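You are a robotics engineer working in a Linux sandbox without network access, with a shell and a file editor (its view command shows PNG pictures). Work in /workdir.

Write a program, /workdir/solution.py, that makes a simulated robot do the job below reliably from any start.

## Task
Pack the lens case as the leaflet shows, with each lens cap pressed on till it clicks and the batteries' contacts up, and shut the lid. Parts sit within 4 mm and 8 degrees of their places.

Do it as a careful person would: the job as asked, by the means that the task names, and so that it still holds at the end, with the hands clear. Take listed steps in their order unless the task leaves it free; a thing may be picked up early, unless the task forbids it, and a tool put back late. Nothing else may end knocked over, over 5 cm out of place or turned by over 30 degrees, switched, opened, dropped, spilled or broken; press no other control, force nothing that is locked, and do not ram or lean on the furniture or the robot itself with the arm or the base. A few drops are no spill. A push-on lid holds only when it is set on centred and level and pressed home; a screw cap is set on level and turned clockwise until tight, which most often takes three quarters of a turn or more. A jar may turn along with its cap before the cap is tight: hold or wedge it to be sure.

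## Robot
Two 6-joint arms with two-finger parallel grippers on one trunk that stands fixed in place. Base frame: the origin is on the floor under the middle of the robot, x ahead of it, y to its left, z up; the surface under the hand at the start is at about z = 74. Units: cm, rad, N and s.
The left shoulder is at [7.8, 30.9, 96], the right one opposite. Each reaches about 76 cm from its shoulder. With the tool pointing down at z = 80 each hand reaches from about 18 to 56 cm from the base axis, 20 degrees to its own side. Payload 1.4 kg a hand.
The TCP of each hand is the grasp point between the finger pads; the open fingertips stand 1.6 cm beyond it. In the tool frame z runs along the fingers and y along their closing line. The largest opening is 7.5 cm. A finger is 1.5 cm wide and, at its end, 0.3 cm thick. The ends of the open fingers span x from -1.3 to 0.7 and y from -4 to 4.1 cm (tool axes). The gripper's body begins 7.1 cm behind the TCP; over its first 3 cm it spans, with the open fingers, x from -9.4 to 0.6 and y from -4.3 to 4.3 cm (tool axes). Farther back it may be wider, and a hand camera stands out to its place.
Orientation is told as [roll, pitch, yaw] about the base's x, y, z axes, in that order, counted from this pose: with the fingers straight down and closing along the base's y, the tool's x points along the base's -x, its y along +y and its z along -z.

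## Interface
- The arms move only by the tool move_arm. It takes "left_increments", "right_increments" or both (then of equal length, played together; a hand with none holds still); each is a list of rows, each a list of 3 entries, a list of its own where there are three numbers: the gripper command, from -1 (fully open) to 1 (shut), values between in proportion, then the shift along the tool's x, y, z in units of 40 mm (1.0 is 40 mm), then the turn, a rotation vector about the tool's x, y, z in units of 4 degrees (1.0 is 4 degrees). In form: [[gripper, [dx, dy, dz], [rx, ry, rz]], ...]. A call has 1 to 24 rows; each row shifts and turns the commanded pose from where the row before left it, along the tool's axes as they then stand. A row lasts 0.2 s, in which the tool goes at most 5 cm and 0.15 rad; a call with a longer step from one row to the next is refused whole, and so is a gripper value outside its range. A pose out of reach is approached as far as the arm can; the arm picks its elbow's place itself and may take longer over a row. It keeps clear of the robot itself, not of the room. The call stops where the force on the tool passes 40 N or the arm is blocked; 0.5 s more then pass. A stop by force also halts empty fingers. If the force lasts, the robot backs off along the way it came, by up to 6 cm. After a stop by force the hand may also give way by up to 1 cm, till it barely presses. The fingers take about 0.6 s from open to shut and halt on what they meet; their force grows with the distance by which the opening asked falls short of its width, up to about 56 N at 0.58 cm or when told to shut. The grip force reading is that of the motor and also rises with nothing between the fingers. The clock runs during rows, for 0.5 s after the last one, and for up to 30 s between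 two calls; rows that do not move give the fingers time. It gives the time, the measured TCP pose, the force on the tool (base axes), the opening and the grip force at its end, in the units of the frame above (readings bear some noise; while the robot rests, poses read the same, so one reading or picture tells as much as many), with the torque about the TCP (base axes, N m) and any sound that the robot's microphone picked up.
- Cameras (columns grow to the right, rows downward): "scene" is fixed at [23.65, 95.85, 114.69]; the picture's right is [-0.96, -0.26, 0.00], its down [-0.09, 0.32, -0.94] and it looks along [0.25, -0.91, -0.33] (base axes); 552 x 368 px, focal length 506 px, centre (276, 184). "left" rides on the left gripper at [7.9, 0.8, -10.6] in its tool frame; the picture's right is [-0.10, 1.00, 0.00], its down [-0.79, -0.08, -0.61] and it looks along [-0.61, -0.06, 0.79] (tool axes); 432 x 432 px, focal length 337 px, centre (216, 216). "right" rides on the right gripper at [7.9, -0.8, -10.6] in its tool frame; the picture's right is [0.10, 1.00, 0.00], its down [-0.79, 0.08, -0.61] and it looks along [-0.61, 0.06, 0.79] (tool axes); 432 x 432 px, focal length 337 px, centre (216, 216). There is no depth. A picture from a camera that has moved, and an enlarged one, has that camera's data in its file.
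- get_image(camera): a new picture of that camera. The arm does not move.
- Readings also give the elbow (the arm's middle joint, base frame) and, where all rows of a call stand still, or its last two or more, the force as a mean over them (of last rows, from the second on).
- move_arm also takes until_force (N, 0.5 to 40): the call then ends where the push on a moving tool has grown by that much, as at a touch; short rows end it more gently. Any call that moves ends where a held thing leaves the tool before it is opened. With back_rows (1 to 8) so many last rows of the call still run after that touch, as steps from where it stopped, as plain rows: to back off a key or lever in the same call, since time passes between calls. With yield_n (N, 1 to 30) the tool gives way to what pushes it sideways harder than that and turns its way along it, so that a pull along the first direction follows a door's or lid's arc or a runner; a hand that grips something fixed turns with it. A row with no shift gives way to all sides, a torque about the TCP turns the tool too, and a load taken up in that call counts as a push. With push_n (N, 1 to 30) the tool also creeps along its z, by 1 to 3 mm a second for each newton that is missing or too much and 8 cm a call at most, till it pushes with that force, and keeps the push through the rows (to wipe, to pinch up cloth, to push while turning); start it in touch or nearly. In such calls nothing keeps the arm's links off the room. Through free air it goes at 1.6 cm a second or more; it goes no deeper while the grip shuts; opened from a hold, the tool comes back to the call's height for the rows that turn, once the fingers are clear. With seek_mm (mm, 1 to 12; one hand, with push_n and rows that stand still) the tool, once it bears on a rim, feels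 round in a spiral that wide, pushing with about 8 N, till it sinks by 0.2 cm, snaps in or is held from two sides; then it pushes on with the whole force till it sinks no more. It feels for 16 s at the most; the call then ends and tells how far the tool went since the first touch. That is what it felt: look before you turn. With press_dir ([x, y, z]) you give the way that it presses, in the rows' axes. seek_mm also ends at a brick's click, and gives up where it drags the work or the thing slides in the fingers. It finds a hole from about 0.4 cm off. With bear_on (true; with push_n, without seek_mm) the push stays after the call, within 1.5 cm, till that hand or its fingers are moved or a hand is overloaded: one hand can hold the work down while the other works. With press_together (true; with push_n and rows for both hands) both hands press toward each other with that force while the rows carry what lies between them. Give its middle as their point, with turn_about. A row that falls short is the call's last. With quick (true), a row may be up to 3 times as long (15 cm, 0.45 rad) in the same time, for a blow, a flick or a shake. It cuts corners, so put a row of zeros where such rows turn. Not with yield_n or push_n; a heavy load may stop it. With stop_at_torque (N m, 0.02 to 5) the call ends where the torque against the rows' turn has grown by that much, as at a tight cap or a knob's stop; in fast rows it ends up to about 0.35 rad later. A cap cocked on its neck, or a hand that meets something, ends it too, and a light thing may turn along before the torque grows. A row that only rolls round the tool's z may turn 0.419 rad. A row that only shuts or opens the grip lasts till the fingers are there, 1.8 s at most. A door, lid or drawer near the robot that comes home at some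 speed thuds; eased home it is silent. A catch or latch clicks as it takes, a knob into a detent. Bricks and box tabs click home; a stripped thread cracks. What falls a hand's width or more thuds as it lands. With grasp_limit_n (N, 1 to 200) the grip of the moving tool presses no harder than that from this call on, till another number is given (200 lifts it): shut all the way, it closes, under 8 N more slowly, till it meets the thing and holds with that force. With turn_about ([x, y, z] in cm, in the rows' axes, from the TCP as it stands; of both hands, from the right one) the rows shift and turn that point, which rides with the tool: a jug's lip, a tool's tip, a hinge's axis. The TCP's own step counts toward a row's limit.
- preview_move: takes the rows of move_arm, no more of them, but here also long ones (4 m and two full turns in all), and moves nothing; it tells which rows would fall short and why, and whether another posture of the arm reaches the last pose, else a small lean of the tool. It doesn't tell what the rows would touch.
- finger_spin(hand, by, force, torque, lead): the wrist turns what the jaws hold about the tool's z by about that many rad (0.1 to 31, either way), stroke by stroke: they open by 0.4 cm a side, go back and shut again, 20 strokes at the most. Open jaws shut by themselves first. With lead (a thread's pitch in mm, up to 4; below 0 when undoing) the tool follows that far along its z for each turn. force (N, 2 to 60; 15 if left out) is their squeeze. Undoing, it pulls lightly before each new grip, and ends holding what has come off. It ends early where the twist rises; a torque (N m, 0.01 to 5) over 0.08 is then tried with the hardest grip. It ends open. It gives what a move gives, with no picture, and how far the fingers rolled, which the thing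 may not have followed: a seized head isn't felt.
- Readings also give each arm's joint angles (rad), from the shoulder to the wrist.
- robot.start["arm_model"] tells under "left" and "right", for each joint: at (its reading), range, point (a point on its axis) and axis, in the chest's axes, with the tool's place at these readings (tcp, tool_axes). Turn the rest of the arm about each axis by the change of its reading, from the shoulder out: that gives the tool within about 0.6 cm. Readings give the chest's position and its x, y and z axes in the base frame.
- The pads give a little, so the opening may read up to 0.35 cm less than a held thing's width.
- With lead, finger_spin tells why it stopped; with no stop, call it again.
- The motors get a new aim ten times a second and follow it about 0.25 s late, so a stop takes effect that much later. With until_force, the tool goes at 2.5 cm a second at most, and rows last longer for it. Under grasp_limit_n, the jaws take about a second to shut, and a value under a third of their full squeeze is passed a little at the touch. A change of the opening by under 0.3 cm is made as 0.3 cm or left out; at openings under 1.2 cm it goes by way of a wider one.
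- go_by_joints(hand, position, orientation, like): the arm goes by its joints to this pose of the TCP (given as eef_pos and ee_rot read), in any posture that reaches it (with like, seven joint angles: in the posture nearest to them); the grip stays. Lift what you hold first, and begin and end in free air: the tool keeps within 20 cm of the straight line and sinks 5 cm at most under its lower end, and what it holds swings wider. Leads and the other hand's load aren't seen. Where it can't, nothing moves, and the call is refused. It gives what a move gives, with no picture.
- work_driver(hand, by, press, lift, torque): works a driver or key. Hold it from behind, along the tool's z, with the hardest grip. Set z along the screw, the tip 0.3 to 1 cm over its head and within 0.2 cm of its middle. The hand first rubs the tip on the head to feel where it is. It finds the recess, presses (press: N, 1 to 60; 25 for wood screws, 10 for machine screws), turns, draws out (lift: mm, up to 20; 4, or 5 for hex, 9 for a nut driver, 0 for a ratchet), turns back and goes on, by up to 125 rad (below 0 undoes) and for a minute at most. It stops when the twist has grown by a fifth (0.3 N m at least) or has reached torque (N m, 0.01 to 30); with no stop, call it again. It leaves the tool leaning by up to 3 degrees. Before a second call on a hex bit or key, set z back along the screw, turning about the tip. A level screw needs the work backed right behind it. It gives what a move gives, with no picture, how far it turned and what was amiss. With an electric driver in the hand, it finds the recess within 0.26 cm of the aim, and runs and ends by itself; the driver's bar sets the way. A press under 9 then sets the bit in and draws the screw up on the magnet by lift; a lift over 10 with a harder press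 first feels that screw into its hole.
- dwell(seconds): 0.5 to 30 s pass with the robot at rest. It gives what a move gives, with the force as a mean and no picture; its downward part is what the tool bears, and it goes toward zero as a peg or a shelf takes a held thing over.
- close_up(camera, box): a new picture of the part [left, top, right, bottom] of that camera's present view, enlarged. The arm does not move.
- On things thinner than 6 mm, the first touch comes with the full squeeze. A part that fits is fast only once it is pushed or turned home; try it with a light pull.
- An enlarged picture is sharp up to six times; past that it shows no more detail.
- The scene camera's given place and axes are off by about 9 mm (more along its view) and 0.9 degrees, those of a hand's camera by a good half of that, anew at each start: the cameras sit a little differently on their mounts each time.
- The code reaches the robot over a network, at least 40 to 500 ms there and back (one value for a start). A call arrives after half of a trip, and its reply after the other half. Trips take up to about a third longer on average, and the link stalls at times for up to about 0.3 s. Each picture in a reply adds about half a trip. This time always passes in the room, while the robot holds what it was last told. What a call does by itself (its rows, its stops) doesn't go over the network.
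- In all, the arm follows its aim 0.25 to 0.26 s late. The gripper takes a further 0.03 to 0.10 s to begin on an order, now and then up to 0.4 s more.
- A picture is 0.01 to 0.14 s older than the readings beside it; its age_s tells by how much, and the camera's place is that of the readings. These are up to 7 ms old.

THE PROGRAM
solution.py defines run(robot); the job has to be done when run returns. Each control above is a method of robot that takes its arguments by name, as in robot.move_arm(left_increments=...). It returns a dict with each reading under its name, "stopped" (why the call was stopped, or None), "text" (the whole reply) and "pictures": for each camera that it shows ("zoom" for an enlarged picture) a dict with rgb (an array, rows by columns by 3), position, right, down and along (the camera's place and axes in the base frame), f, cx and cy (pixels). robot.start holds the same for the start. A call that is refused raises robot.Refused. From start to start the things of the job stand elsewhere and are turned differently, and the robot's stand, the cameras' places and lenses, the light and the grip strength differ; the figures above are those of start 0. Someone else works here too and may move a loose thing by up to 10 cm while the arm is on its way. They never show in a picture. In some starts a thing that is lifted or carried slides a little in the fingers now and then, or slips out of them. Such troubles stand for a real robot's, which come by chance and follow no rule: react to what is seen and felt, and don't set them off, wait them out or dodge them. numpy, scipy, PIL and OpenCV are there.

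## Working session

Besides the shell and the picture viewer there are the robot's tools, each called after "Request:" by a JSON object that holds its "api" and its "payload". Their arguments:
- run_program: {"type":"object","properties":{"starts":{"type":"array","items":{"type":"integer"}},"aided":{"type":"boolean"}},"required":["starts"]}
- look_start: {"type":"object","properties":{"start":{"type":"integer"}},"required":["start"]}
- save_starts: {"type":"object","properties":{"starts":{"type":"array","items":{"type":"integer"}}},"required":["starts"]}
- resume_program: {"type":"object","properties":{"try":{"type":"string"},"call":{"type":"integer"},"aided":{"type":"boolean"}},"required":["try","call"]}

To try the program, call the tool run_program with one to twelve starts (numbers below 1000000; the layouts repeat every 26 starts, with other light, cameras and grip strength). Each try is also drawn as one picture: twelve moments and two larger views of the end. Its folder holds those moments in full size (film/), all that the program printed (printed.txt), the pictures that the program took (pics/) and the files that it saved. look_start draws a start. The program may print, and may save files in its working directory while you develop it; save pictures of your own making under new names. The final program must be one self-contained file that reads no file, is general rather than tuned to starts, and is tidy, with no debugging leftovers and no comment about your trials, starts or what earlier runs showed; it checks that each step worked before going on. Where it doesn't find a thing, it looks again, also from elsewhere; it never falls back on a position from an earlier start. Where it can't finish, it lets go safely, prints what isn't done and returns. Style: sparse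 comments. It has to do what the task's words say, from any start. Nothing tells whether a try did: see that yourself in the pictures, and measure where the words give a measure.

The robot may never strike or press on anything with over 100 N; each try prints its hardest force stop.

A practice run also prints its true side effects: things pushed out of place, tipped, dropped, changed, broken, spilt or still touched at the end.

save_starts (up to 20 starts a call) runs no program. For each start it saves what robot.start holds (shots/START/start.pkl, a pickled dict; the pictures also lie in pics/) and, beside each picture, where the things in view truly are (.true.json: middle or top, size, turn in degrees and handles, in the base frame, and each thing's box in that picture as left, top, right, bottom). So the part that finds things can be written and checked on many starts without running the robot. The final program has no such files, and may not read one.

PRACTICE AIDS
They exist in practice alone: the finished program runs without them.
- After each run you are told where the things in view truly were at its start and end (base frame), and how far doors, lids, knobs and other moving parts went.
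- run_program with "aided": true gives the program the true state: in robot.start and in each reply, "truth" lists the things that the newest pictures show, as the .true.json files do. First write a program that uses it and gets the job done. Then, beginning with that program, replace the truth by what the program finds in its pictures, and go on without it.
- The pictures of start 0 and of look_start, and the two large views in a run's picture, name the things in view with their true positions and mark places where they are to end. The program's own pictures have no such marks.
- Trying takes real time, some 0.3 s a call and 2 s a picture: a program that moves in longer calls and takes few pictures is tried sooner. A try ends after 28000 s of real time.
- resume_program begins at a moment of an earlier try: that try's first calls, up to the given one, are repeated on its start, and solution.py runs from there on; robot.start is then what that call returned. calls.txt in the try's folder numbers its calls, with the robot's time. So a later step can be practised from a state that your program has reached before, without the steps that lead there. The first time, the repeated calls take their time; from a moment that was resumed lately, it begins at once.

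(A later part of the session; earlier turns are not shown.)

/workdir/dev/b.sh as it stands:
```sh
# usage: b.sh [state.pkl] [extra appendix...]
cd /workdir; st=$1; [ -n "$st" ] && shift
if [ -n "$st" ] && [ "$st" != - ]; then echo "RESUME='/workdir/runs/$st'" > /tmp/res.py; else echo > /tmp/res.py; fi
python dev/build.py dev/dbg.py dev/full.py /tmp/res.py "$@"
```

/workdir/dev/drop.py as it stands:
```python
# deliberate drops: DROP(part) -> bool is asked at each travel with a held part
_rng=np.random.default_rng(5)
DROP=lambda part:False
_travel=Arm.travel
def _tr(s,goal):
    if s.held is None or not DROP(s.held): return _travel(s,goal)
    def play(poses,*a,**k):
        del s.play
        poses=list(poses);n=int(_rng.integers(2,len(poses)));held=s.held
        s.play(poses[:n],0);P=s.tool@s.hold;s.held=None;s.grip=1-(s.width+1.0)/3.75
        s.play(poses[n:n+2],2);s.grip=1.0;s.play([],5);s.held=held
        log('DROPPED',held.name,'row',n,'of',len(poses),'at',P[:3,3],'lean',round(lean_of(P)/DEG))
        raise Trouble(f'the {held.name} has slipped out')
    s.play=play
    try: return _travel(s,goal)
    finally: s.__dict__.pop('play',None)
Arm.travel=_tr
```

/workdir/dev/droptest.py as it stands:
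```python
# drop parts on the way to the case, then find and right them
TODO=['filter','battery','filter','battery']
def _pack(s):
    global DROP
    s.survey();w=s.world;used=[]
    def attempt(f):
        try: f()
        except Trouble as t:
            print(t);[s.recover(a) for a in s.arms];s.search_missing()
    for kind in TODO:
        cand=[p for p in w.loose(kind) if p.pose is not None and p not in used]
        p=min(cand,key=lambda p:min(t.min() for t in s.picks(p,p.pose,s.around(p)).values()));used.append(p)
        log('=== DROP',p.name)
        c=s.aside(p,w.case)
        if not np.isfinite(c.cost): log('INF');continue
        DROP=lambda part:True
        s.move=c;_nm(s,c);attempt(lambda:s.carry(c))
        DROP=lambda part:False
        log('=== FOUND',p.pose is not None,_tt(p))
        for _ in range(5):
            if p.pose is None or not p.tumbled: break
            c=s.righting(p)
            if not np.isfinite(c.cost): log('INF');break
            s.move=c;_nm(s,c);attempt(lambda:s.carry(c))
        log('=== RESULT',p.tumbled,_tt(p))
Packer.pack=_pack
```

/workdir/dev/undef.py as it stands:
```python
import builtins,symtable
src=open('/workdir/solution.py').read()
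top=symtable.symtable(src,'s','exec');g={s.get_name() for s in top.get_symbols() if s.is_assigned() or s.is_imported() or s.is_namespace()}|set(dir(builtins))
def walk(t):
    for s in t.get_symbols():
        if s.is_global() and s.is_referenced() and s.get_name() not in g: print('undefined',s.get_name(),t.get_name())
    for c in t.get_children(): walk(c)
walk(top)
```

```bash
cd /workdir; cat src/g_look.py
```

```text
# Finding things.

SWEEP = [(heading, *joints) for headings, joints in (((0.4, 0, -0.4, -0.8), (-0.2, 1.8, 1.48, 0, 0)),
                                                     ((-0.8, -0.4, 0, 0.4), (0.25, 1.25, 1.48, 0, 0)),
                                                     ((0.2, -0.15, -0.5, -0.85), (0.58, 0.92, 1.45, -0.25, 1.57)))
         for heading in headings]
CELLS = np.c_[tuple(grid(np.arange(23, 78, 2.5), np.arange(-55, 56, 2.5), [TABLE + 1.4]))]


class Lookout:
    def __init__(self, robot):
        self.world, self.must_search, self.peeked = World(), False, False
        self.arms = [Arm(robot, self.world, side) for side in (-1, 1)]
        self.arms[0].other, self.arms[1].other = self.arms[::-1]

    def use(self, arm):
        if not arm.other.parked:
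            arm.other.travel(arm.other.park)

    def view(self, arm, points=None):
        view = arm.look(points)
        view.hide_gripper()
        return view

    def sweep(self, arm, offset):
        """Pictures of the table from well above it, and those that show how the camera sits against the fingers."""
        self.use(arm)
        views = []
        for q in SWEEP:
            arm.travel((q + offset * np.array([1, 0, 0, 0, 0, 2])) * [arm.side, 1, 1, 1, arm.side, arm.side])
            views.append(arm.look())
        blend = copy.copy(views[0])
        blend.log = np.mean([view.log for view in views], 0)
        fingers = next(([view.without([])] for view in [blend] + views if self.world.see_fingers(view)), [])
        for view in views:
            view.hide_gripper()
        return views, fingers

    def survey(self):
        world, views, fingers = self.world, [], []
        for arm in self.arms:
            arm.go(shift(z=max(102 - arm.tool[2, 3], 0)) @ arm.tool, 2.5)
        for offset in (0, -0.2):
            for arm in self.arms:
                table, own = self.sweep(arm, offset)
                views, fingers = table + views, own + fingers
            if world.search_case(views[::2]) or world.search_case(views[1::2]):
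                break
        else:
            raise Trouble('the case was not found')
        world.calibrate(views, fingers)
        world.search_leaflet(views)
        for arm in self.arms[::-1]:
            self.use(arm)
            for y in (10, 35) if world.leaflet is None else ():
                views += self.view_of(arm, np.array([[68, y * arm.side, TABLE + 7]]), (), 45)
                world.search_leaflet(views)
            for roll in (-1.0, 0.0, 1.0):
                views += self.view_of(arm, apply(world.case, CASE_EDGES.place[::5]), ('case',), 30, roll)
        world.calibrate(views, fingers)
        world.search_leaflet(views)
        self.search([t for t in world.parts if t.kind != 'filter'] + [world.rack], views, looks=8)
        world.measure_table(views)

    def view_of(self, arm, points, skip, distance, roll=None, enlarged=None):
        """Moves to where the points show well and takes a picture: a list of one view, or of none."""
        q, middle = arm.postures(6000), points.mean(0)
        q = q[arm.sees(q, middle[None], [])[:, 0]]
        ray = (arm.tool_at(q) @ arm.mount)[:, :3, 3] - middle
        shown = arm.sees(q, points, self.world.solids(skip)).mean(1)
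        cost = 12 * (1 - shown) + np.abs(norm(ray) - distance) / 5 + np.abs(np.arccos(unit(ray)[:, 2]) - 0.45) * 4
        cost += norm((q - arm.q) * LEVER) / 40 if roll is None else 2 * np.abs(q[:, 5] - roll) + np.abs(q[:, 4])
        return [self.view(arm, enlarged)] if arm.go_to_best(q, np.where(shown > 0.25, cost, np.inf)) else []

    def find_case(self):
        """Looks for the case where it is thought to be, then all around."""
        world, views = self.world, []
        for arm in sorted(self.arms, key=lambda arm: arm.parked) * 2:
            self.use(arm)
            points = apply(world.case, CASE_EDGES.place[::5])
            for view in self.view_of(arm, points, ('case',), 29 + world.adrift + 4 * len(views)):
                views.append(view)
                world.calibration.put_case(world.case, 1.5)
                if world.see_case(view) is not None or world.search_case(views):
                    world.adrift = 0.0
                    return
        raise Trouble('the case was not found')

    def sight_case(self, arm):
        """The case's pose as the hand's camera has it from here. If it should show but doesn't, it is looked for."""
        world, tool, before = self.world, arm.tool, self.world.case
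        view = self.view(arm).without([arm.held.solid(tool @ arm.hold)] if arm.held else [])
        case = world.see_case(view)
        if case is None and world.shown(view) >= 30:
            world.adrift = 10.0
            arm.back_off(4)
            clear = arm.q
            self.find_case()
            if norm(apply(world.case - before, CASE_EDGES.place)).max() > 1:
                raise Trouble('the case has been moved')
            self.use(arm)
            arm.travel(clear)
            arm.go(tool)
        return world.case if case is None else case

    def cells(self):
        return CELLS + (self.world.floor(CELLS) - TABLE)[:, None] * EZ

    def cover(self, view):
        eye, cells = view.pose[:3, 3], self.cells()
        shown = np.isfinite(view.colours(shift(), cells)[:, 0]) & self.world.in_sight(eye, cells, margin=1.0)
        return shown * np.clip((55 - norm(cells - eye)) / 25, 0, 0.8)

    def search(self, things, views=(), near=None, looks=20):
        """Looks from ever new places, at what has been seen least, until the things are found and confirmed."""
        world, fits, views = self.world, [], list(views)
        wanted = np.ones(len(CELLS)) if near is None else 0.03 + (norm(CELLS[:, :2] - near[:2]) < 12)
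        wanted = wanted * np.clip((76 - np.minimum(*[norm(CELLS[:, :2] - [6, y]) for y in (30, -30)])) / 8, 0, 1)
        for left in range(looks, -1, -1):
            for view in views:
                fits += world.sightings(view, [t for t in things if t.pose is None])
                wanted *= 1 - self.cover(view)
            for thing, votes in world.assign(fits, things):
                place = thing.pose[:2, 3]
                if votes < 0.9 and not self.confirm(thing):
                    thing.pose, fits = None, [f for f in fits if f.thing.name != thing.name
                                              or norm(f.world[:2, 3] - place) > 1.5]
            if all(t.pose is not None for t in things):
                return True
            wanted *= np.min([s.distance(CELLS) for s in world.solids()], 0) > 1
            views = self.view_most(wanted) if left else []
        return False

    def view_most(self, wanted):
        big, options = [s for s in self.world.solids() if isinstance(s.owner, str)], []
        best = np.argsort(-wanted)[:250]
        cells = self.cells()[best]
        for arm in self.arms:
            if arm.held is None:
                q = arm.postures(3000)
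                q = q[(arm.gaps(q, arm.obstacles()) > [3, 8.5]).all(1)]
                reach = norm(cells - (arm.tool_at(q) @ arm.mount)[:, None, :3, 3])
                gain = (arm.sees(q, cells, big) * np.clip((55 - reach) / 25, 0, 0.8)) @ wanted[best]
                options.append((gain.max() * (1 if arm.parked else 1.3), arm, q, gain))
        _, arm, q, gain = max(options, key=lambda option: option[0])
        self.use(arm)
        return [self.view(arm)] if arm.go_to_best(q, -gain) else []

    def search_tumbled(self, part, looks, within):
        world, tried = self.world, []
        wanted = np.exp(-np.square(norm(CELLS[:, :2] - part.last_pose[:2, 3]) / within))
        for _ in range(looks):
            for view in self.view_most(wanted):
                wanted *= 1 - self.cover(view)
                for pose in world.tumbled_sightings(view, part, within + 3)[:3]:
                    place = (pose @ part.middle)[:3, 3]
                    if not world.proved_empty(place) and sum(norm(place[:2] - other) < 2 for other in tried) < 2:
                        tried.append(place[:2])
                        if self.make_out(part, pose):
                            return

    def two_views(self, part, points, enlarged):
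        """Close pictures of the points from two sides, as far as the arms can get them."""
        count = 0
        for arm, roll in itertools.product(self.nearest_arms(points.mean(0)), (-1.0, 1.0)):
            if count < 2:
                self.use(arm)
                for view in self.view_of(arm, points, self.world.mates(part), 22, roll, enlarged):
                    count += 1
                    yield view

    def make_out(self, part, guess):
        part.pose = guess
        around = (guess @ part.middle)[:3, 3] + np.vstack([np.eye(3), -np.eye(3)]) * (norm(part.size) / 2 + 2.2)
        views = list(self.two_views(part, part.solid().corners(), around))
        if not (views and self.world.make_out(views, part)):
            part.pose = None
        return part.pose is not None

    def search_missing(self):
        """Looks for what hasn't been found or has gone: near its last place first, then farther off."""
        world = self.world
        for looks, within in ((4, 11), (12, 30)):
            standing = [t for t in world.missing() if not t.tumbled and t.kind != 'filter']
            last = [t.last_pose for t in standing if t.last_pose is not None] + [world.case @ shift(y=HINGE + 9)]
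            self.search(standing, near=last[0][:3, 3], looks=looks)
            for part in world.missing():
                if part.last_pose is not None and part is not world.rack and not self.dropped_in(part):
                    self.search_tumbled(part, looks // 2 + 2, within)
        self.must_search = False

    def dropped_in(self, part):
        """Whether a part that left the fingers over its pocket has slid home by itself."""
        for seat in self.world.free_seats(part) if part.kind != 'cap' else ():
            pose = self.world.case @ seat
            if norm(pose[:2, 3] - part.last_pose[:2, 3]) < 2.5 and sum(self.seat_verdicts(part, seat)) == 2:
                part.pose, part.seat, part.tumbled = pose, seat, False
        return part.seat is not None

    def seat_verdicts(self, part, seat):
        solid = part.solid(self.world.case @ seat)
        for view in self.two_views(part, solid.corners()[solid.corners()[:, 2] > FOAM], solid.corners(1)):
            self.world.see_case(self.view(view.arm))
            yield self.world.seated(view, part, seat)

    def nearest_arms(self, point):
        """The arms to look with, one after the other."""
        arms = sorted(self.arms, key=lambda arm: -arm.side * point[1])
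        return arms[0], arms[0] if abs(point[1]) > 20 else arms[1]

    def confirm(self, thing):
        for arm in self.nearest_arms(thing.pose[:3, 3]):
            self.use(arm)
            if self.view_of(arm, thing.solid().corners(), (thing,), 24) and self.inspect(arm, thing) is not None:
                return True
        return False

    def inspect(self, arm, thing, within=1.2):
        """Refines a resting thing's pose from an enlarged picture. Gives the pose as this hand sees it, or None."""
        world = self.world
        seen = thing if thing.slot is None else world.rack
        view = self.view(arm, np.vstack([seen.solid().corners(within), thing.solid().corners(within)]))
        fit = world.refit_tumbled(view, thing, within) if thing.tumbled else world.refit(view, seen, seen.pose, within)
        if fit is None or not thing.tumbled and fit.merit < (0.2 if thing.kind == 'lens' else 0.32):
            return None
        lower = seen.pose[2, 3] - fit.world[2, 3]
        world.move(seen, shift(z=lower * is_square(fit.world)) @ fit.world if thing.tumbled else level(fit.world, TABLE))
        return fit.world if thing.tumbled else shift(z=-lower) @ thing.pose
```

```bash
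cd /workdir; cat src/f_arm.py
```

```text
class Trouble(Exception):
    """A step didn't go as planned; the caller may try again."""


LEVER = np.array([40, 40, 32, 22, 18, 10])


class Arm:
    def __init__(self, robot, world, side):
        self.robot, self.world, self.side = robot, world, side
        self.name = 'left' if side > 0 else 'right'
        self.heard = ''
        self.read(robot.start)
        self.command = fk(side, self.q)
        self.take_up()
        self.grip, self.other = -1.0, None
        self.held, self.hold, self.first_hold, self.held_width = None, None, None, 0.0
        self.lens = robot.start['pictures'][self.name]
        self.eye = inv(self.aim) @ np.r_[self.lens['position'], 1]
        self.park = np.array([0.75 * side, -0.3, 1.75, 1.48, 0, 0])

    def read(self, reply):
        roll, pitch, yaw = reply[self.name + '_ee_rot']
        self.q = ik(self.side, shift(*reply[self.name + '_eef_pos']) @ turn(2, yaw) @ turn(1, pitch) @ turn(0, roll) @ DOWN)
        self.width, self.force = reply[self.name + '_gripper_width'], np.array(reply[self.name + '_ft_force'])
        self.reply, self.stopped, self.fell_short = reply, reply['stopped'], 'out of reach' in reply['text']
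        self.heard += ''.join(line for line in reply['text'].splitlines() if line.startswith('heard'))

    def take_up(self):
        """Counts the posture as the aim; the command's lead over it makes up for the joints' sag and friction."""
        self.aim, self.lead = fk(self.side, self.q), ik(self.side, self.command) - self.q

    def reset_command(self):
        """Makes the measured pose the commanded one, for when the robot's command may differ from the one kept here."""
        position, orientation, like = [self.reply[self.name + key] for key in ('_eef_pos', '_ee_rot', '_joint angles')]
        with suppress(self.robot.Refused):
            self.robot.go_by_joints(hand=self.name, position=position, orientation=orientation, like=like)
        self.command = fk(self.side, self.q)
        self.take_up()

    def command_for(self, q):
        return fk(self.side, np.clip(q + self.lead, Q_LOW - Q_SPARE, Q_HIGH + Q_SPARE))

    def tool_at(self, q):
        return self.world.calibration.tool(self.side, q)

    def joints(self, T):
        return self.world.calibration.joints(self.side, T)

    @property
    def tool(self):
        return self.tool_at(self.q)

    @property
    def mount(self):
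        return self.world.calibration.mount(self.side)

    def frames(self, q):
        cal = self.world.calibration
        return [cal.base(self.side) @ T for T in links(self.side, q + cal.errors(self.side)[0])]

    def solids(self, q):
        upper, fore, wrist, tool = self.frames(q)
        return [Solid(upper, (-5, 5), (-5, 5), (-10, UPPER + 4)), Solid(fore, (-5, 5), (-5, 5), (0, FORE + 4)),
                Solid(wrist, (-8, 6), (-5, 5), (0, WRIST + 4)), Solid(tool, (-10, 11), (-7, 7), (-17, 5))]

    def gaps(self, q, solids, width=None, load=None):
        """For each posture, the distance from the solids (4 at most) and the height over the table."""
        hand = hand_balls(self.width if width is None else width)
        shapes = UPPER_BALLS, FORE_BALLS, WRIST_BALLS, hand if load is None else np.vstack([hand, load])
        gap, low = np.full((2, q.size // 6), [[4.0], [np.inf]])
        for T, shape in zip(self.frames(q.reshape(-1, 6)), shapes):
            points, radii = apply(T.astype(np.float32), shape[:, :3].astype(np.float32)), shape[:, 3].astype(np.float32)
            axes = np.ascontiguousarray(points.T)
            least, most = (axes - radii[:, None]).min(1), (axes + radii[:, None]).max(1)
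            low = np.minimum(low, least[2])
            for solid in solids:
                middle, reach = solid.pose[:3, 3:], solid.reach[:, None] + 4
                near = np.flatnonzero(((least < middle + reach) & (most > middle - reach)).all(0))
                if len(near):
                    gap[near] = np.minimum(gap[near], (solid.distance(points[near]) - radii).min(1))
        return np.stack([gap, low - TABLE], -1).reshape(*q.shape[:-1], 2)

    def obstacles(self):
        return self.world.solids((self.held,)) + STAND + self.other.solids(self.other.q)

    @property
    def load(self):
        return None if self.held is None else part_balls(self.held, self.hold)

    @property
    def parked(self):
        return norm((self.q - self.park) * LEVER) < 4

    @property
    def dropped(self):
        return self.held is not None and self.width < self.held_width - 0.45

    def play(self, poses, rest=1, **options):
        """Commands the tool through poses as the readings would give them. Says if it went without a stop."""
        poses = list(poses)
        poses += (poses[-1:] or [self.aim]) * rest
        for start in range(0, len(poses), 24):
            rows = []
            for self.aim in poses[start:start + 24]:
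                step = to_twist(inv(self.command) @ self.command_for(ik(self.side, self.aim)))
                step /= max(1, norm(step[:3]) / 4.9, norm(step[3:]) / 0.148)
                self.command = self.command @ from_twist(step)
                rows.append([self.grip, (step[:3] / 4).tolist(), (step[3:] / (4 * DEG)).tolist()])
            self.read(self.robot.move_arm(**{self.name + '_increments': rows}, **options))
            self.fell_short |= not self.stopped and norm((fk(self.side, self.q) - self.aim)[:3, 3]) > 6
            if self.stopped or self.fell_short:
                self.reset_command()
            if self.dropped:
                raise Trouble(f'the {self.held.name} has slipped out')
            if self.stopped or self.fell_short:
                return False
        return True

    def line(self, T, step=1.0, rest=1, **options):
        """Straight to the true pose T. The aim stays where it is put, so that a push can be taken back."""
        goal = fk(self.side, self.joints(T))
        way = np.r_[goal[:3, 3] - self.aim[:3, 3], to_twist(inv(self.aim) @ goal)[3:]]
        swing = np.abs(self.joints(T) - ik(self.side, self.aim))[:3].max()
        count = int(max(norm(way[:3]) / step, max(norm(way[3:]), min(swing, 1)) / min(0.06 * step + 0.02, 0.14))) + 1
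        poses = [shift(*way[:3] * k) @ self.aim @ from_twist(np.r_[0, 0, 0, way[3:] * k])
                 for k in np.arange(1, count + 1) / count]
        return self.play(poses, rest, **options)

    def go(self, T, step=1.0):
        """Straight through free air; the joints' sag and friction are taken up into the aim."""
        if not self.line(T, step):
            raise Trouble(f'the {self.name} hand met something')
        self.take_up()

    def back_off(self, height):
        """Draws the hand up, or else back along its fingers, as far as it can without nearing anything."""
        ups = np.linspace(0, height, 9)
        ways = np.array([shift(z=ups) @ self.tool, hover(self.tool, ups), self.tool @ shift(z=-ups)])
        q = self.joints(ways)
        gaps = np.array([self.gaps(q, [solid], load=self.load)[..., 0] for solid in self.obstacles()])
        free = (gaps >= np.minimum(gaps[..., :1], 1.5) - 0.2).all(0) & (slack(q) >= min(slack(self.q), 0) - 0.01)
        steps = np.logical_and.accumulate(free[:, 1:], 1).sum(1)
        if height > 0 and steps.any():
            self.go(ways[steps.argmax(), steps.max()], 0.6)

    def push(self, T, force, step=0.5):
        return self.line(self.tool_at(loaded(self.side, self.joints(T), force)), step, 2)

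    def settle(self, T, within, height=0.15):
        """Nudges the hand till it rests at T; the joints stick and slip by about a millimetre."""
        for _ in range(12):
            error = T[:3, 3] - self.tool[:3, 3]
            askew = to_twist(inv(self.tool) @ T)[3:] * [1, 1, 0.6]
            if norm(askew) > 1.2 * DEG or norm(error) > 0.4:
                self.go(T)
            elif norm(error[:2]) > within or abs(error[2]) > height:
                error *= [1, 1, abs(error[2]) > height / 2]
                self.play([shift(*error * 0.75) @ self.aim], 0)
            else:
                break
        self.take_up()

    def set_width(self, width, rows=1, **options):
        self.grip = float(np.clip(1 - width / 3.75, -1, 1))
        self.play([], rows, **options)

    def upright(self, q):
        """The nearest postures in which a held part stands upright, as far as the joints allow."""
        if self.held is None or self.held.tumbled or not len(q):
            return q
        pose = self.tool_at(q) @ self.hold
        axis = unit(np.cross(pose[:, :3, 2], EZ)) * lean_of(pose)[:, None]
        pose[:, :3, :3] = Rotation.from_rotvec(axis).as_matrix() @ pose[:, :3, :3]
        return np.clip(self.joints(pose @ inv(self.hold)), Q_LOW + 0.25 * np.eye(6)[2], Q_HIGH)

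    def way(self, a, b, pace):
        q = np.linspace(a, b, int(norm((b - a) * LEVER) / pace) + 2)
        change = self.upright(q) - q
        if np.abs(change[[0, -1]]).max() > 0.5 or np.abs(np.diff(change, axis=0)).max() > 0.3:
            return q
        return q + change - np.linspace(change[0], change[-1], len(q))

    def route(self, goal, solids):
        """Postures to pass on the way. Margins shrink toward an end that is itself close to something."""
        load, ends = self.load, np.array([self.q, goal])
        at_ends, nearest = self.gaps(ends, solids, load=load), min(outreach(ends).min() - 1, 14)

        def free(a, b):
            qs = self.way(a, b, 1.3)
            away = norm((qs[:, None] - ends) * LEVER)[..., None]
            need = np.minimum((at_ends - 0.15 + away * [slope, 0.1 + 1.3 * slope]).min(1), [2.5, 8.0])
            return outreach(qs).min() > nearest and (self.gaps(qs, solids, load=load) >= need).all()

        slope, trees, tools = 0.15, ([[ends[0]]], [[ends[1]]]), fk(self.side, ends)
        lifts = ik(self.side, np.vstack([shift(z=up) @ tools @ shift(z=-back) for up, back in ((4, 4), (7, 0), (0, 7))]))
        found = free(*ends) and [ends[0], ends[1]]
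        for slope, spread in zip(*grid((0.15, 0.1, 0.05, 0.01), (4, 7, 11, 16, 22))):
            if found:
                break
            vias = ends[0] + (ends[1] - ends[0]) * RANDOM.uniform(-0.2, 1.2, (150, 1)).clip(0, 1)
            vias = np.clip(vias + RANDOM.normal(0, spread, vias.shape) / LEVER, Q_LOW, Q_HIGH)
            vias = self.upright(vias) if slope > 0.07 else vias
            vias = vias[(self.gaps(vias, solids, load=load) > np.minimum(at_ends.min(0) + 1, [2.5, 8])).all(1)]
            vias = sorted(vias, key=lambda v: norm((ends - v) * LEVER).sum())[:16]
            for via in list(lifts[(slack(lifts) > 0) & (spread == 7)]) + vias:
                joined = [next((path + [via] for path in sorted(tree, key=lambda p: norm((p[-1] - via) * LEVER))[:2]
                                if free(path[-1], via)), None) for tree in trees]
                if all(joined):
                    found = joined[0] + joined[1][-2::-1]
                    break
                for tree, path in zip(trees, joined):
                    tree += [path] if path else []
        if not found:
            raise Trouble(f'no way for the {self.name} arm')
        for k in range(len(found) - 2, 0, -1):
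            if free(found[k - 1], found[k + 1]):
                del found[k]
        return found

    def paced(self, path, solids):
        """Tool poses along a route, the closer together the nearer it comes to things or to the arm's full stretch."""
        poses = []
        for a, b in zip(path, path[1:]):
            qs = self.way(a, b, 0.25)
            Ts, room = fk(self.side, qs), self.gaps(qs, solids, load=self.load).min(1)
            steps = inv(Ts[:-1]) @ Ts[1:]
            turns = np.maximum(Rotation.from_matrix(steps[:, :3, :3]).magnitude(), np.abs(np.diff(qs, axis=0))[:, :3].max(1))
            speed = np.clip(np.minimum(0.6 + 0.85 * room, 5 * (qs[:, 2] - BEND)), 1, 4)
            time = np.r_[0, np.cumsum(np.maximum(norm(steps[:, :3, 3]), 29 * turns) / speed[1:])]
            ticks = np.linspace(0, time[-1], int(time[-1]) + 2)[1:]
            poses += list(fk(self.side, np.stack([np.interp(ticks, time, angles) for angles in qs.T], 1))) + [Ts[-1]]
        return poses

    def travel(self, goal):
        solids = self.obstacles()
        if np.abs(self.lead).max() > 0.04:
            self.reset_command()
        for _ in range(3):
            if self.play(self.paced(self.route(goal, solids), solids)):
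                return self.take_up()
            if self.stopped:
                break
        raise Trouble(f'the {self.name} arm was stopped on its way')

    def look(self, points=None):
        """A picture taken at rest; given points, an enlarged one of the square that holds them."""
        for _ in range(5):
            picture = self.robot.get_image(camera=self.name)['pictures'][self.name] if points is None else self.enlarge(points)
            if norm(picture['position'] - (fk(self.side, self.q) @ self.eye)[:3]) < 0.25:
                break
            self.play([], 3)
            self.take_up()
        return View(picture, self)

    def enlarge(self, points):
        X, size = apply(inv(self.tool @ self.mount), points), len(self.lens['rgb'])
        uv = X[:, :2] / np.maximum(X[:, 2:], 1) * self.lens['f'] + [self.lens['cx'], self.lens['cy']]
        side = int(np.clip(np.ptp(uv, axis=0).max(), size / 6, size))
        left, top = np.clip((uv.min(0) + uv.max(0) - side) / 2, 0, size - side).astype(int).tolist()
        return self.robot.close_up(camera=self.name, box=[left, top, left + side, top + side])['pictures']['zoom']

    def sees(self, q, points, solids):
        """Which points lie, from each posture, in the part of the picture that the fingers leave free."""
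        cameras = self.tool_at(q) @ self.mount
        X = apply(inv(cameras), points)
        u, v = np.abs(X[..., 0] / X[..., 2]), X[..., 1] / X[..., 2]
        shown = (X[..., 2] > 8) & (v > -0.56) & ((u < 0.56) & (v < -0.16) | (u < 0.17) & (v < 0.22))
        return shown & self.world.in_sight(cameras[..., None, :3, 3], points + 0 * X, solids=solids, margin=0.5)

    def postures(self, count):
        q = RANDOM.uniform([-1.25, -0.6, 0.5, 0.3, -0.9, -1.95], [1.25, 1.3, 2.3, 1.48, 0.9, 1.95], (count, 6))
        q = self.upright(q)
        tool = fk(self.side, q)
        return q[(np.abs(tool[:, 2, 3] - 95) < 12) & (tool[:, 2, 2] < -0.55) & (tool[:, 0, 3] > 20)]

    def go_to_best(self, q, cost):
        """Goes to the cheapest of these postures that is well clear of everything and can be got to."""
        q = q[np.argsort(cost)[:min(400, np.isfinite(cost).sum())]]
        for goal in q[(self.gaps(q, self.obstacles(), load=self.load) > [3, 8.5]).all(1)][:4]:
            try:
                self.route(goal, self.obstacles())
            except Trouble:
                continue
            self.travel(goal)
            return True
        return False
```

```bash
cd /workdir; sed -i "s/^TODO=.*/TODO=['battery','battery']/" dev/droptest.py; bash dev/b.sh - dev/drop.py dev/droptest.py; python dev/undef.py; cat dev/full.py | head -80
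```

```text
2757 lines
def _tilt(T): return round(np.degrees(np.arccos(np.clip(-T[2,2],-1,1))))
def _nm(s,m):
    if m is None: return
    if isinstance(m,Drag): log('MOVE drag',m.arm.name,m.pocket,m.way,m.length,'from',s.world.case[:2,3],round(yaw_of(s.world.case)/DEG),'to',m.poses[-1][:2,3],round(yaw_of(m.poses[-1])/DEG))
    elif isinstance(m,Swing): log('MOVE lid',m.arm.name,round(m.goal/DEG),round(m.cost,1),m.way)
    else: log('MOVE',m.part.name,m.arm.name,'tilt',_tilt(m.part.pose@m.grip),_tilt(m.pose@m.grip),'lean',round(lean_of(m.part.pose)/DEG),round(lean_of(m.pose)/DEG),'cost',round(m.cost,1),'from',m.part.pose[:2,3],'err',true_err(m.part),'SEAT' if m.seat is not None else f'aside {m.pose[:2,3]}')
_next=Packer.next_move
def _n(s):
    save_state(s);m=_next(s);_nm(s,m);return m
Packer.next_move=_n
def _truth(part,seat):
    if 'lens case' not in SPY.truth or not true_poses(part): return ''
    P=min([inv(true_case()@seat)@P for P in true_poses(part)],key=lambda P:norm(P[:3,3]))
    return f"TRUE {P[:3,3]} yaw {round(wrap(yaw_of(P),np.pi)/DEG) if part.period else 0} tilt {[t['tilt'] for t in SPY.truth[tname(part)]]}"
def _ins(s,r,arm,target,height): log('  IN',r,f'h {height():.2f}',arm.force,_truth(arm.held,s.move.seat))
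traced(Hands,'slide_in',_ins);traced(Hands,'press_on',_ins)
traced(Hands,'sight',lambda s,r,arm,seat:log('  sight','elbow %.2f'%(arm.q[2]-BEND),'est',(inv(r)@arm.tool@arm.hold)[:3,3],_truth(arm.held,seat)))
traced(Hands,'see_lid',lambda s,r,arm:log('  lid',round(s.world.lid/DEG,1),[t['now'] for t in SPY.truth.get('lens case lid',[])]))
traced(Lookout,'find_case',lambda s,r:log('  case',s.world.case[:2,3],round(yaw_of(s.world.case)/DEG),(true_case()[:2,3],round(yaw_of(true_case())/DEG)) if SPY.truth else ''))
traced(Lookout,'search',lambda s,r,*a,**k:log('  search',r,[(t.name,true_err(t)) for t in s.world.parts+[s.world.rack] if t.seat is None and (true_err(t) in('none',) or true_err(t)!='?' and true_err(t)>0.7)],'leaflet',s.world.leaflet is not None))
def _seat(s,r,view,part,seat):
    snap(view,[(part.close,inv(view.pose)@s.case@seat,[])],f'seat {r}');dump(view,'seat',part=part.name,seat=seat)
    log(f'  seat {r}',_truth(part,seat))
traced(World,'seated',_seat)
def _tt(part):
    G=JOB.world.case@inv(true_case()) if 'lens case' in SPY.truth else shift()
    return [(apply(G,np.array([t['centre']]))[0].round(1).tolist(),t['tilt']) for t in SPY.truth.get(tname(part),[])]
def _pp(part,T): return ((T@part.middle)[:3,3].round(1).tolist(),round(lean_of(T)/DEG))
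def _ts(s,r,view,part,within):
    snap(view,[(part.any_side(24),inv(view.pose)@T,[]) for T in r],'fallen '+part.name);dump(view,'fallen',part=part.name,last=part.last_pose,within=within)
    log('  sightings',part.name,[_pp(part,T) for T in r],'TRUE',_tt(part))
traced(World,'tumbled_sightings',_ts)
_mo=World.make_out
def _m(s,views,part):
    guess=part.pose;r=_mo(s,views,part);log('  totals',[round(match(s.without_others(v,part),part.any_side(24),part.pose[None],0.048)[0],2) for v in views[-1:]])
    for v in views: snap(v,[(part.any_side(24),inv(v.pose)@part.pose,[])],f'fallzoom {r}');dump(v,'fallzoom',part=part.name,guess=guess)
    log('  make_out',r,_pp(part,part.pose),'tumbled',part.tumbled,'TRUE',_tt(part));return r
World.make_out=_m
def _rt(s,r,view,part,within):
    f=getattr(view,'last',None);snap(view,[(part.any_side(48),inv(view.pose)@(r.world if r else part.pose),[])],f'refitT {r.support if r else 0:.2f}');dump(view,'refitT',part=part.name)
    log('  refitT',(round(r.support,2),r.count,_pp(part,r.world)) if r else None,'was',_pp(part,part.pose),'TRUE',_tt(part))
traced(World,'refit_tumbled',_rt)
traced(World,'measure_table',lambda s,r,v:log('  table',s.table.ravel(),'cal',s.calibration.x[3:]*np.tile([57.3]*6+[1,1,1,57.3,57.3,57.3]*2,2)))
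_rec=Packer.recover
def _r(s,a):
    if not a.parked: log('RECOVER')
    _rec(s,a)
Packer.recover=_r
_run=run
def run(robot):
    global SPY,JOB
    SPY=Spy(robot);init=Packer.__init__
    def new(s,r):
        global JOB
        init(s,r);JOB=s
    Packer.__init__=new
    if RESUME:
        j=load_state(Packer,robot,RESUME);Packer.__new__=lambda c,r:j;Packer.__init__=lambda s,r:None;j.survey=lambda:None
    try: _run(SPY)
    except Exception: _tb.print_exc(file=_sys.stdout)
    log('END cpu',round(_time.process_time()))
import sys as _sys
RESUME=None
_print=print
def print(*a,**k):
    if 'file' not in k and SPY is not None: log('!!',*a)
    if a and isinstance(a[0],Exception) and not isinstance(a[0],Trouble): log('!! BUG',_tb.format_exc())
    _print(*a,**k)
_look=Arm.look
def _lk(s,*a):
    n=SPY.n;v=_look(s,*a)
    if SPY.n>n+1: log('  retook',(SPY.n-n-1)//2,'elbow %.2f'%(s.q[2]-BEND))
    return v
Arm.look=_lk
```

Request:
{"api": "run_program", "payload": {"starts": [2,16,5], "aided": true}}

```text
start 2: the program ran to its end; ended at 188 s after 91 calls; force stops 0; side effects: none; picture: runs/056_start2/film.png
truly, at the start (base frame, cm): lens case middle [48.7, -11.7, 75.9], turned 176.0 degrees; red-ringed lens middle [33.0, 31.8, 76.4], turned 22.0 degrees; yellow-ringed lens middle [29.7, 12.4, 76.6], turned -156.0 degrees; green-ringed lens middle [55.4, 29.8, 76.7], turned 2.0 degrees; white-ringed lens middle [34.4, 22.9, 76.9], turned 96.0 degrees; orange filter middle [48.3, 8.8, 77.1], turned -117.0 degrees; blue filter middle [52.1, 16.3, 77.1], turned -117.0 degrees; grey filter middle [50.2, 12.5, 77.1], turned -117.0 degrees; camera battery middle [24.5, -41.6, 76.6], turned 176.0 degrees; camera battery middle [59.6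, -36.2, 76.6], turned -167.0 degrees; red lens cap middle [39.3, -45.2, 74.7], turned 126.0 degrees; yellow lens cap middle [34.3, -31.8, 74.7], turned -74.0 degrees; green lens cap middle [27.4, -15.0, 74.7], turned -113.0 degrees; white lens cap middle [48.7, -39.2, 74.7], turned 67.0 degrees; lens case lid middle [47.5, -27.6, 85.5], turned to 108.0 degrees (shut 0.0, open 108.0); filter rack middle [50.2, 12.5, 75.0], turned -117.0 degrees
truly, at the end (base frame, cm): lens case middle [48.7, -11.7, 75.9], turned 176.0 degrees; red-ringed lens middle [33.0, 31.8, 76.4], turned 22.0 degrees; yellow-ringed lens middle [29.7, 12.4, 76.6], turned -156.0 degrees; green-ringed lens middle [55.4, 29.8, 76.7], turned 2.0 degrees; white-ringed lens middle [34.4, 22.9, 76.9], turned 96.0 degrees; camera battery middle [26.9, -43.0, 76.6], turned -167.0 degrees; camera battery middle [59.6, -36.2, 76.6], turned -167.0 degrees; red lens cap middle [39.3, -45.2, 74.7], turned 126.0 degrees; yellow lens cap middle [34.3, -31.8, 74.7], turned -74.0 degrees; green lens cap middle [27.4, -15.0, 74.7], turned -113.0 degrees; white lens cap middle [48.7, -39.2, 74.7], turned 67.0 degrees; lens case lid middle [47.5, -27.6, 85.5], turned to 108.0 degrees (shut 0.0, open 108.0)
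truly, parts that move: lens case lid turns from 0 (shut) to 108 (open) degrees: 108 at the start, 108 to 108 on the way, 108 at the end
the battery has slipped out
Not done: pack the red lens, pack the yellow lens, pack the green lens, pack the white lens, pack the red cap, pack the yellow cap, pack the green cap, pack the white cap, pack the orange filter, pack the blue filter, pack the grey filter, pack the battery, pack the battery, shut the lid

start 16: the program ran to its end; ended at 324 s after 160 calls; force stops 0; side effects: none; picture: runs/056_start16/film.png
truly, at the start (base frame, cm): lens case middle [38.8, -2.3, 75.9], turned -104.0 degrees; red-ringed lens middle [27.8, 24.4, 76.4], turned 178.0 degrees; yellow-ringed lens middle [35.0, 34.2, 76.6], turned -160.0 degrees; green-ringed lens middle [25.9, 35.7, 76.7], turned 19.0 degrees; white-ringed lens middle [39.0, 20.0, 76.9], turned 9.0 degrees; orange filter middle [43.6, 27.4, 77.1], turned -92.0 degrees; blue filter middle [43.9, 35.8, 77.1], turned -92.0 degrees; grey filter middle [43.8, 31.6, 77.1], turned -92.0 degrees; camera battery middle [35.6, -24.8, 76.6], turned -180.0 degrees; camera battery middle [61.6, -28.3, 76.6], turned 155.0 degrees; red lens cap middle [68.6, -30.8, 74.7], turned -11.0 degrees; yellow lens cap middle [54.6, -30.7, 74.7], turned 176.0 degrees; green lens cap middle [29.3, -41.4, 74.7], turned -11.0 degrees; white lens cap middle [26.0, -28.7, 74.7], turned -28.0 degrees; lens case lid middle [54.2, -6.2, 85.5], turned to 108.0 degrees (shut 0.0, open 108.0); filter rack middle [43.8, 31.6, 75.0], turned -92.0 degrees
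truly, at the end (base frame, cm): lens case middle [38.8, -2.3, 75.9], turned -104.0 degrees; red-ringed lens middle [27.8, 24.4, 76.4], turned 178.0 degrees; yellow-ringed lens middle [35.0, 34.2, 76.6], turned -160.0 degrees; green-ringed lens middle [25.9, 35.7, 76.7], turned 19.0 degrees; white-ringed lens middle [39.0, 20.0, 76.9], turned 9.0 degrees; orange filter middle [43.6, 27.4, 77.1], turned -92.0 degrees; blue filter middle [43.9, 35.8, 77.1], turned -92.0 degrees; grey filter middle [43.8, 31.6, 77.1], turned -92.0 degrees; camera battery middle [39.4, -32.0, 76.6], turned -168.0 degrees; camera battery middle [54.6, -39.7, 76.6], turned 109.0 degrees; red lens cap middle [68.6, -30.8, 74.7], turned -11.0 degrees; yellow lens cap middle [54.6, -30.7, 74.7], turned 176.0 degrees; green lens cap middle [29.3, -41.4, 74.7], turned -11.0 degrees; white lens cap middle [26.0, -28.7, 74.7], turned -28.0 degrees; filter rack middle [43.8, 31.6, 75.0], turned -92.0 degrees
truly, parts that move: lens case lid turns from 0 (shut) to 108 (open) degrees: 108 at the start, 108 to 108 on the way, 108 at the end
the battery has slipped out
the battery has slipped out
Not done: pack the red lens, pack the yellow lens, pack the green lens, pack the white lens, pack the red cap, pack the yellow cap, pack the green cap, pack the white cap, pack the orange filter, pack the blue filter, pack the grey filter, pack the battery, pack the battery, shut the lid

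start 5: the program ran to its end; ended at 236 s after 108 calls; force stops 0; side effects: none; picture: runs/056_start5/film.png
truly, at the start (base frame, cm): lens case middle [34.3, -8.4, 75.9], turned -89.0 degrees; red-ringed lens middle [33.6, 14.0, 76.4], turned 44.0 degrees; yellow-ringed lens middle [28.7, 30.0, 76.6], turned 164.0 degrees; green-ringed lens middle [23.9, 14.3, 76.7], turned -25.0 degrees; white-ringed lens middle [47.4, 32.7, 76.9], turned 152.0 degrees; orange filter middle [45.2, 15.4, 77.1], turned -82.0 degrees; blue filter middle [44.1, 23.7, 77.1], turned -82.0 degrees; grey filter middle [44.6, 19.5, 77.1], turned -82.0 degrees; camera battery middle [26.7, -43.0, 76.6], turned -137.0 degrees; camera battery middle [44.7, -27.7, 76.6], turned 151.0 degrees; red lens cap middle [33.7, -33.7, 74.7], turned -53.0 degrees; yellow lens cap middle [45.3, -50.7, 74.7], turned -64.0 degrees; green lens cap middle [34.9, -42.3, 74.7], turned 92.0 degrees; white lens cap middle [58.9, -31.9, 74.7], turned -47.0 degrees; lens case lid middle [50.2, -8.1, 85.5], turned to 108.0 degrees (shut 0.0, open 108.0); filter rack middle [44.6, 19.5, 75.0], turned -82.0 degrees
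truly, at the end (base frame, cm): lens case middle [34.3, -8.4, 75.9], turned -89.0 degrees; red-ringed lens middle [33.6, 14.0, 76.4], turned 44.0 degrees; yellow-ringed lens middle [28.7, 30.0, 76.6], turned 164.0 degrees; green-ringed lens middle [23.9, 14.3, 76.7], turned -25.0 degrees; white-ringed lens middle [47.4, 32.7, 76.9], turned 152.0 degrees; orange filter middle [45.2, 15.4, 77.1], turned -82.0 degrees; blue filter middle [44.1, 23.7, 77.1], turned -82.0 degrees; grey filter middle [44.6, 19.5, 77.1], turned -82.0 degrees; camera battery middle [26.0, -47.0, 76.6], turned -146.0 degrees; camera battery middle [44.8, -36.7, 76.6], turned -138.0 degrees; red lens cap middle [33.7, -33.7, 74.7], turned -53.0 degrees; yellow lens cap middle [45.3, -50.7, 74.7], turned -64.0 degrees; green lens cap middle [34.9, -42.3, 74.7], turned 92.0 degrees
truly, parts that move: lens case lid turns from 0 (shut) to 108 (open) degrees: 108 at the start, 108 to 108 on the way, 108 at the end
the battery has slipped out
the battery has slipped out
Not done: pack the red lens, pack the yellow lens, pack the green lens, pack the white lens, pack the red cap, pack the yellow cap, pack the green cap, pack the white cap, pack the orange filter, pack the blue filter, pack the grey filter, pack the battery, pack the battery, shut the lid
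```

```bash
cd /workdir; cat dev/lying.py; echo ------; cat dev/tumble.py; echo -----; cat dev/t2.py; grep -h "DROPPED\|FOUND\|RESULT" runs/056_*/log.txt
```

```text
# lay the batteries down and record pictures of them
def _pack(s):
    s.survey();w=s.world;rng=np.random.default_rng(int(abs(w.case[0,3])*1000))
    for p in w.loose('battery'):
        if p.pose is None: continue
        try:
            c=s.aside(p,w.case)
            if not np.isfinite(c.cost): log('INF');continue
            s.move=c;_nm(s,c);s.pick(c);a=c.arm
            tool=shift(z=4.5)@s.tool_for(a,c.pose,c.pose@c.grip);a.travel(a.joints(tool))
            opts=[tool@shift(z=2)@turn(1,k*0.7)@shift(z=-2) for k in(1,-1)];T=max(opts,key=lambda T:slack(a.joints(T))+0.3*rng.random())
            a.line(T,1.5);P=a.tool@a.hold;a.held=None;a.set_width(7.5,4);a.take_up();a.back_off(5);w.move(p,None)
            v=s.view(a)
            G=w.case@inv(true_case());t=min(SPY.truth['camera battery'],key=lambda t:norm(np.subtract(t['centre'][:2],P[:2,3])));mid=apply(G,np.array([t['centre']]))[0];log('LIES',t)
            wanted=np.exp(-np.square(norm(CELLS[:,:2]-mid[:2])/11))
            for _ in range(4):
                for v in s.view_most(wanted): wanted*=1-s.cover(v);dump(v,'wide',part='battery',mid=mid,t=t)
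            for k in range(2):
                guess=mid+rng.normal(0,0.7,3)*[1,1,0];p.pose=shift(*guess)@inv(p.middle)
                around=guess+np.vstack([np.eye(3),-np.eye(3)])*(norm(p.size)/2+2.2)
                for v in s.two_views(p,p.solid().corners(),around): dump(v,'near',part='battery',mid=mid,t=t,guess=guess)
            p.pose=shift(*mid)@inv(p.middle);p.size=np.array([6.,6,5.2])
        except Trouble as e:
            print(e);[s.recover(a) for a in s.arms]
    s.withdraw=lambda a:None
Packer.pack=_pack
------
# tumble parts on purpose, then find and right them
TODO=[('cap',2),('filter',1),('battery',1),('battery',2)]
def _pack(s):
    global rests
    s.survey();w=s.world;orig=rests;used=[]
    def attempt(f):
        try: f()
        except Trouble as t:
            print(t);[s.recover(a) for a in s.arms];s.search_missing()
    for kind,k in TODO:
        cand=[p for p in w.loose(kind) if p.pose is not None and p not in used]
        p=min(cand,key=lambda p:min(t.min() for t in s.picks(p,p.pose,s.around(p)).values()));used.append(p)
        log('=== TUMBLE',p.name,k)
        rests=lambda *a:np.roll(orig(*a),-k,axis=-3)
        for _ in range(4):
            if p.pose is None or abs(lean_of(p.pose)-k*np.pi/2)<0.2: break
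            was=p.tumbled;p.tumbled=True;c=s.righting(p);p.tumbled=was or p.slot is None
            if not np.isfinite(c.cost): log('INF');break
            s.move=c;_nm(s,c);attempt(lambda:s.carry(c))
        rests=orig
        if p.pose is not None: s.mislay(p,True)
        log('=== FIND',_tt(p));s.search_missing()
        for _ in range(5):
            if p.pose is None or not p.tumbled: break
            c=s.righting(p)
            if not np.isfinite(c.cost): log('INF');break
            s.move=c;_nm(s,c);attempt(lambda:s.carry(c))
        log('=== RESULT',p.tumbled,_tt(p))
Packer.pack=_pack
-----
from feas import *
j=job_for(16);w=j.world;rng=np.random.default_rng(int(sys.argv[1]))
for p in w.parts[:-1]: p.seat=w.free_seats(p)[0];p.slot=None
p=w.parts[-1]
for k in range(12):
    x,y=rng.uniform([24,-50],[67,-22]);yaw=rng.uniform(-np.pi,np.pi);narrow=rng.random()<0.3
    T=flat(x,y,yaw)@turn(0,np.pi/2)@turn(2,np.pi/2*narrow)@inv(p.middle);w.lay(p,shift(z=TABLE-p.lowest(T))@T);t0=time.process_time();out=[]
    for _ in range(5):
        if not p.tumbled: break
        c=j.righting(p,case_solids(w.case))
        if not np.isfinite(c.cost): out.append('INF');break
        out.append('%s %.1f tilt %d>%d lean %d'%(c.arm.name[0],c.cost,np.degrees(np.arccos(-(p.pose@c.grip)[2,2])),np.degrees(np.arccos(-(c.pose@c.grip)[2,2])),lean_of(c.pose)/DEG));w.lay(p,c.pose)
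    print('%.0f %.0f yaw %.0f %s'%(x,y,yaw/DEG,'narrow' if narrow else 'broad'),out,'t%.0f'%(time.process_time()-t0),flush=True)
[87 170s] DROPPED battery row 9 of 13 at [ 39.24 -31.77  79.16] lean 1
[95 187s] === FOUND True [([38.9, -31.9, 76.6], 0), ([61.2, -28.4, 76.6], 0)]
[95 187s] === RESULT False [([38.9, -31.9, 76.6], 0), ([61.2, -28.4, 76.6], 0)]
[111 221s] DROPPED battery row 35 of 43 at [ 46.4  -34.66  85.24] lean 7
[118 235s] === FOUND True [([38.9, -31.9, 76.6], 0), ([49.1, -42.2, 75.1], 90)]
[158 319s] === RESULT False [([38.9, -31.9, 76.6], 0), ([54.1, -39.8, 76.6], 0)]
[80 161s] DROPPED battery row 8 of 12 at [ 26.73 -43.16  78.33] lean 0
[89 181s] === FOUND True [([26.4, -43.0, 76.6], 0), ([59.1, -36.4, 76.6], 0)]
[89 181s] === RESULT False [([26.4, -43.0, 76.6], 0), ([59.1, -36.4, 76.6], 0)]
[77 168s] DROPPED battery row 4 of 6 at [ 26.62 -47.19  78.38] lean 0
[87 189s] === FOUND True [([26.9, -47.2, 76.6], 0), ([45.6, -27.9, 76.6], 0)]
[87 189s] === RESULT False [([26.9, -47.2, 76.6], 0), ([45.6, -27.9, 76.6], 0)]
[98 215s] DROPPED battery row 15 of 19 at [ 45.53 -36.88  79.14] lean 0
[106 231s] === FOUND True [([26.9, -47.2, 76.6], 0), ([45.7, -36.9, 76.6], 0)]
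[106 231s] === RESULT False [([26.9, -47.2, 76.6], 0), ([45.7, -36.9, 76.6], 0)]
```

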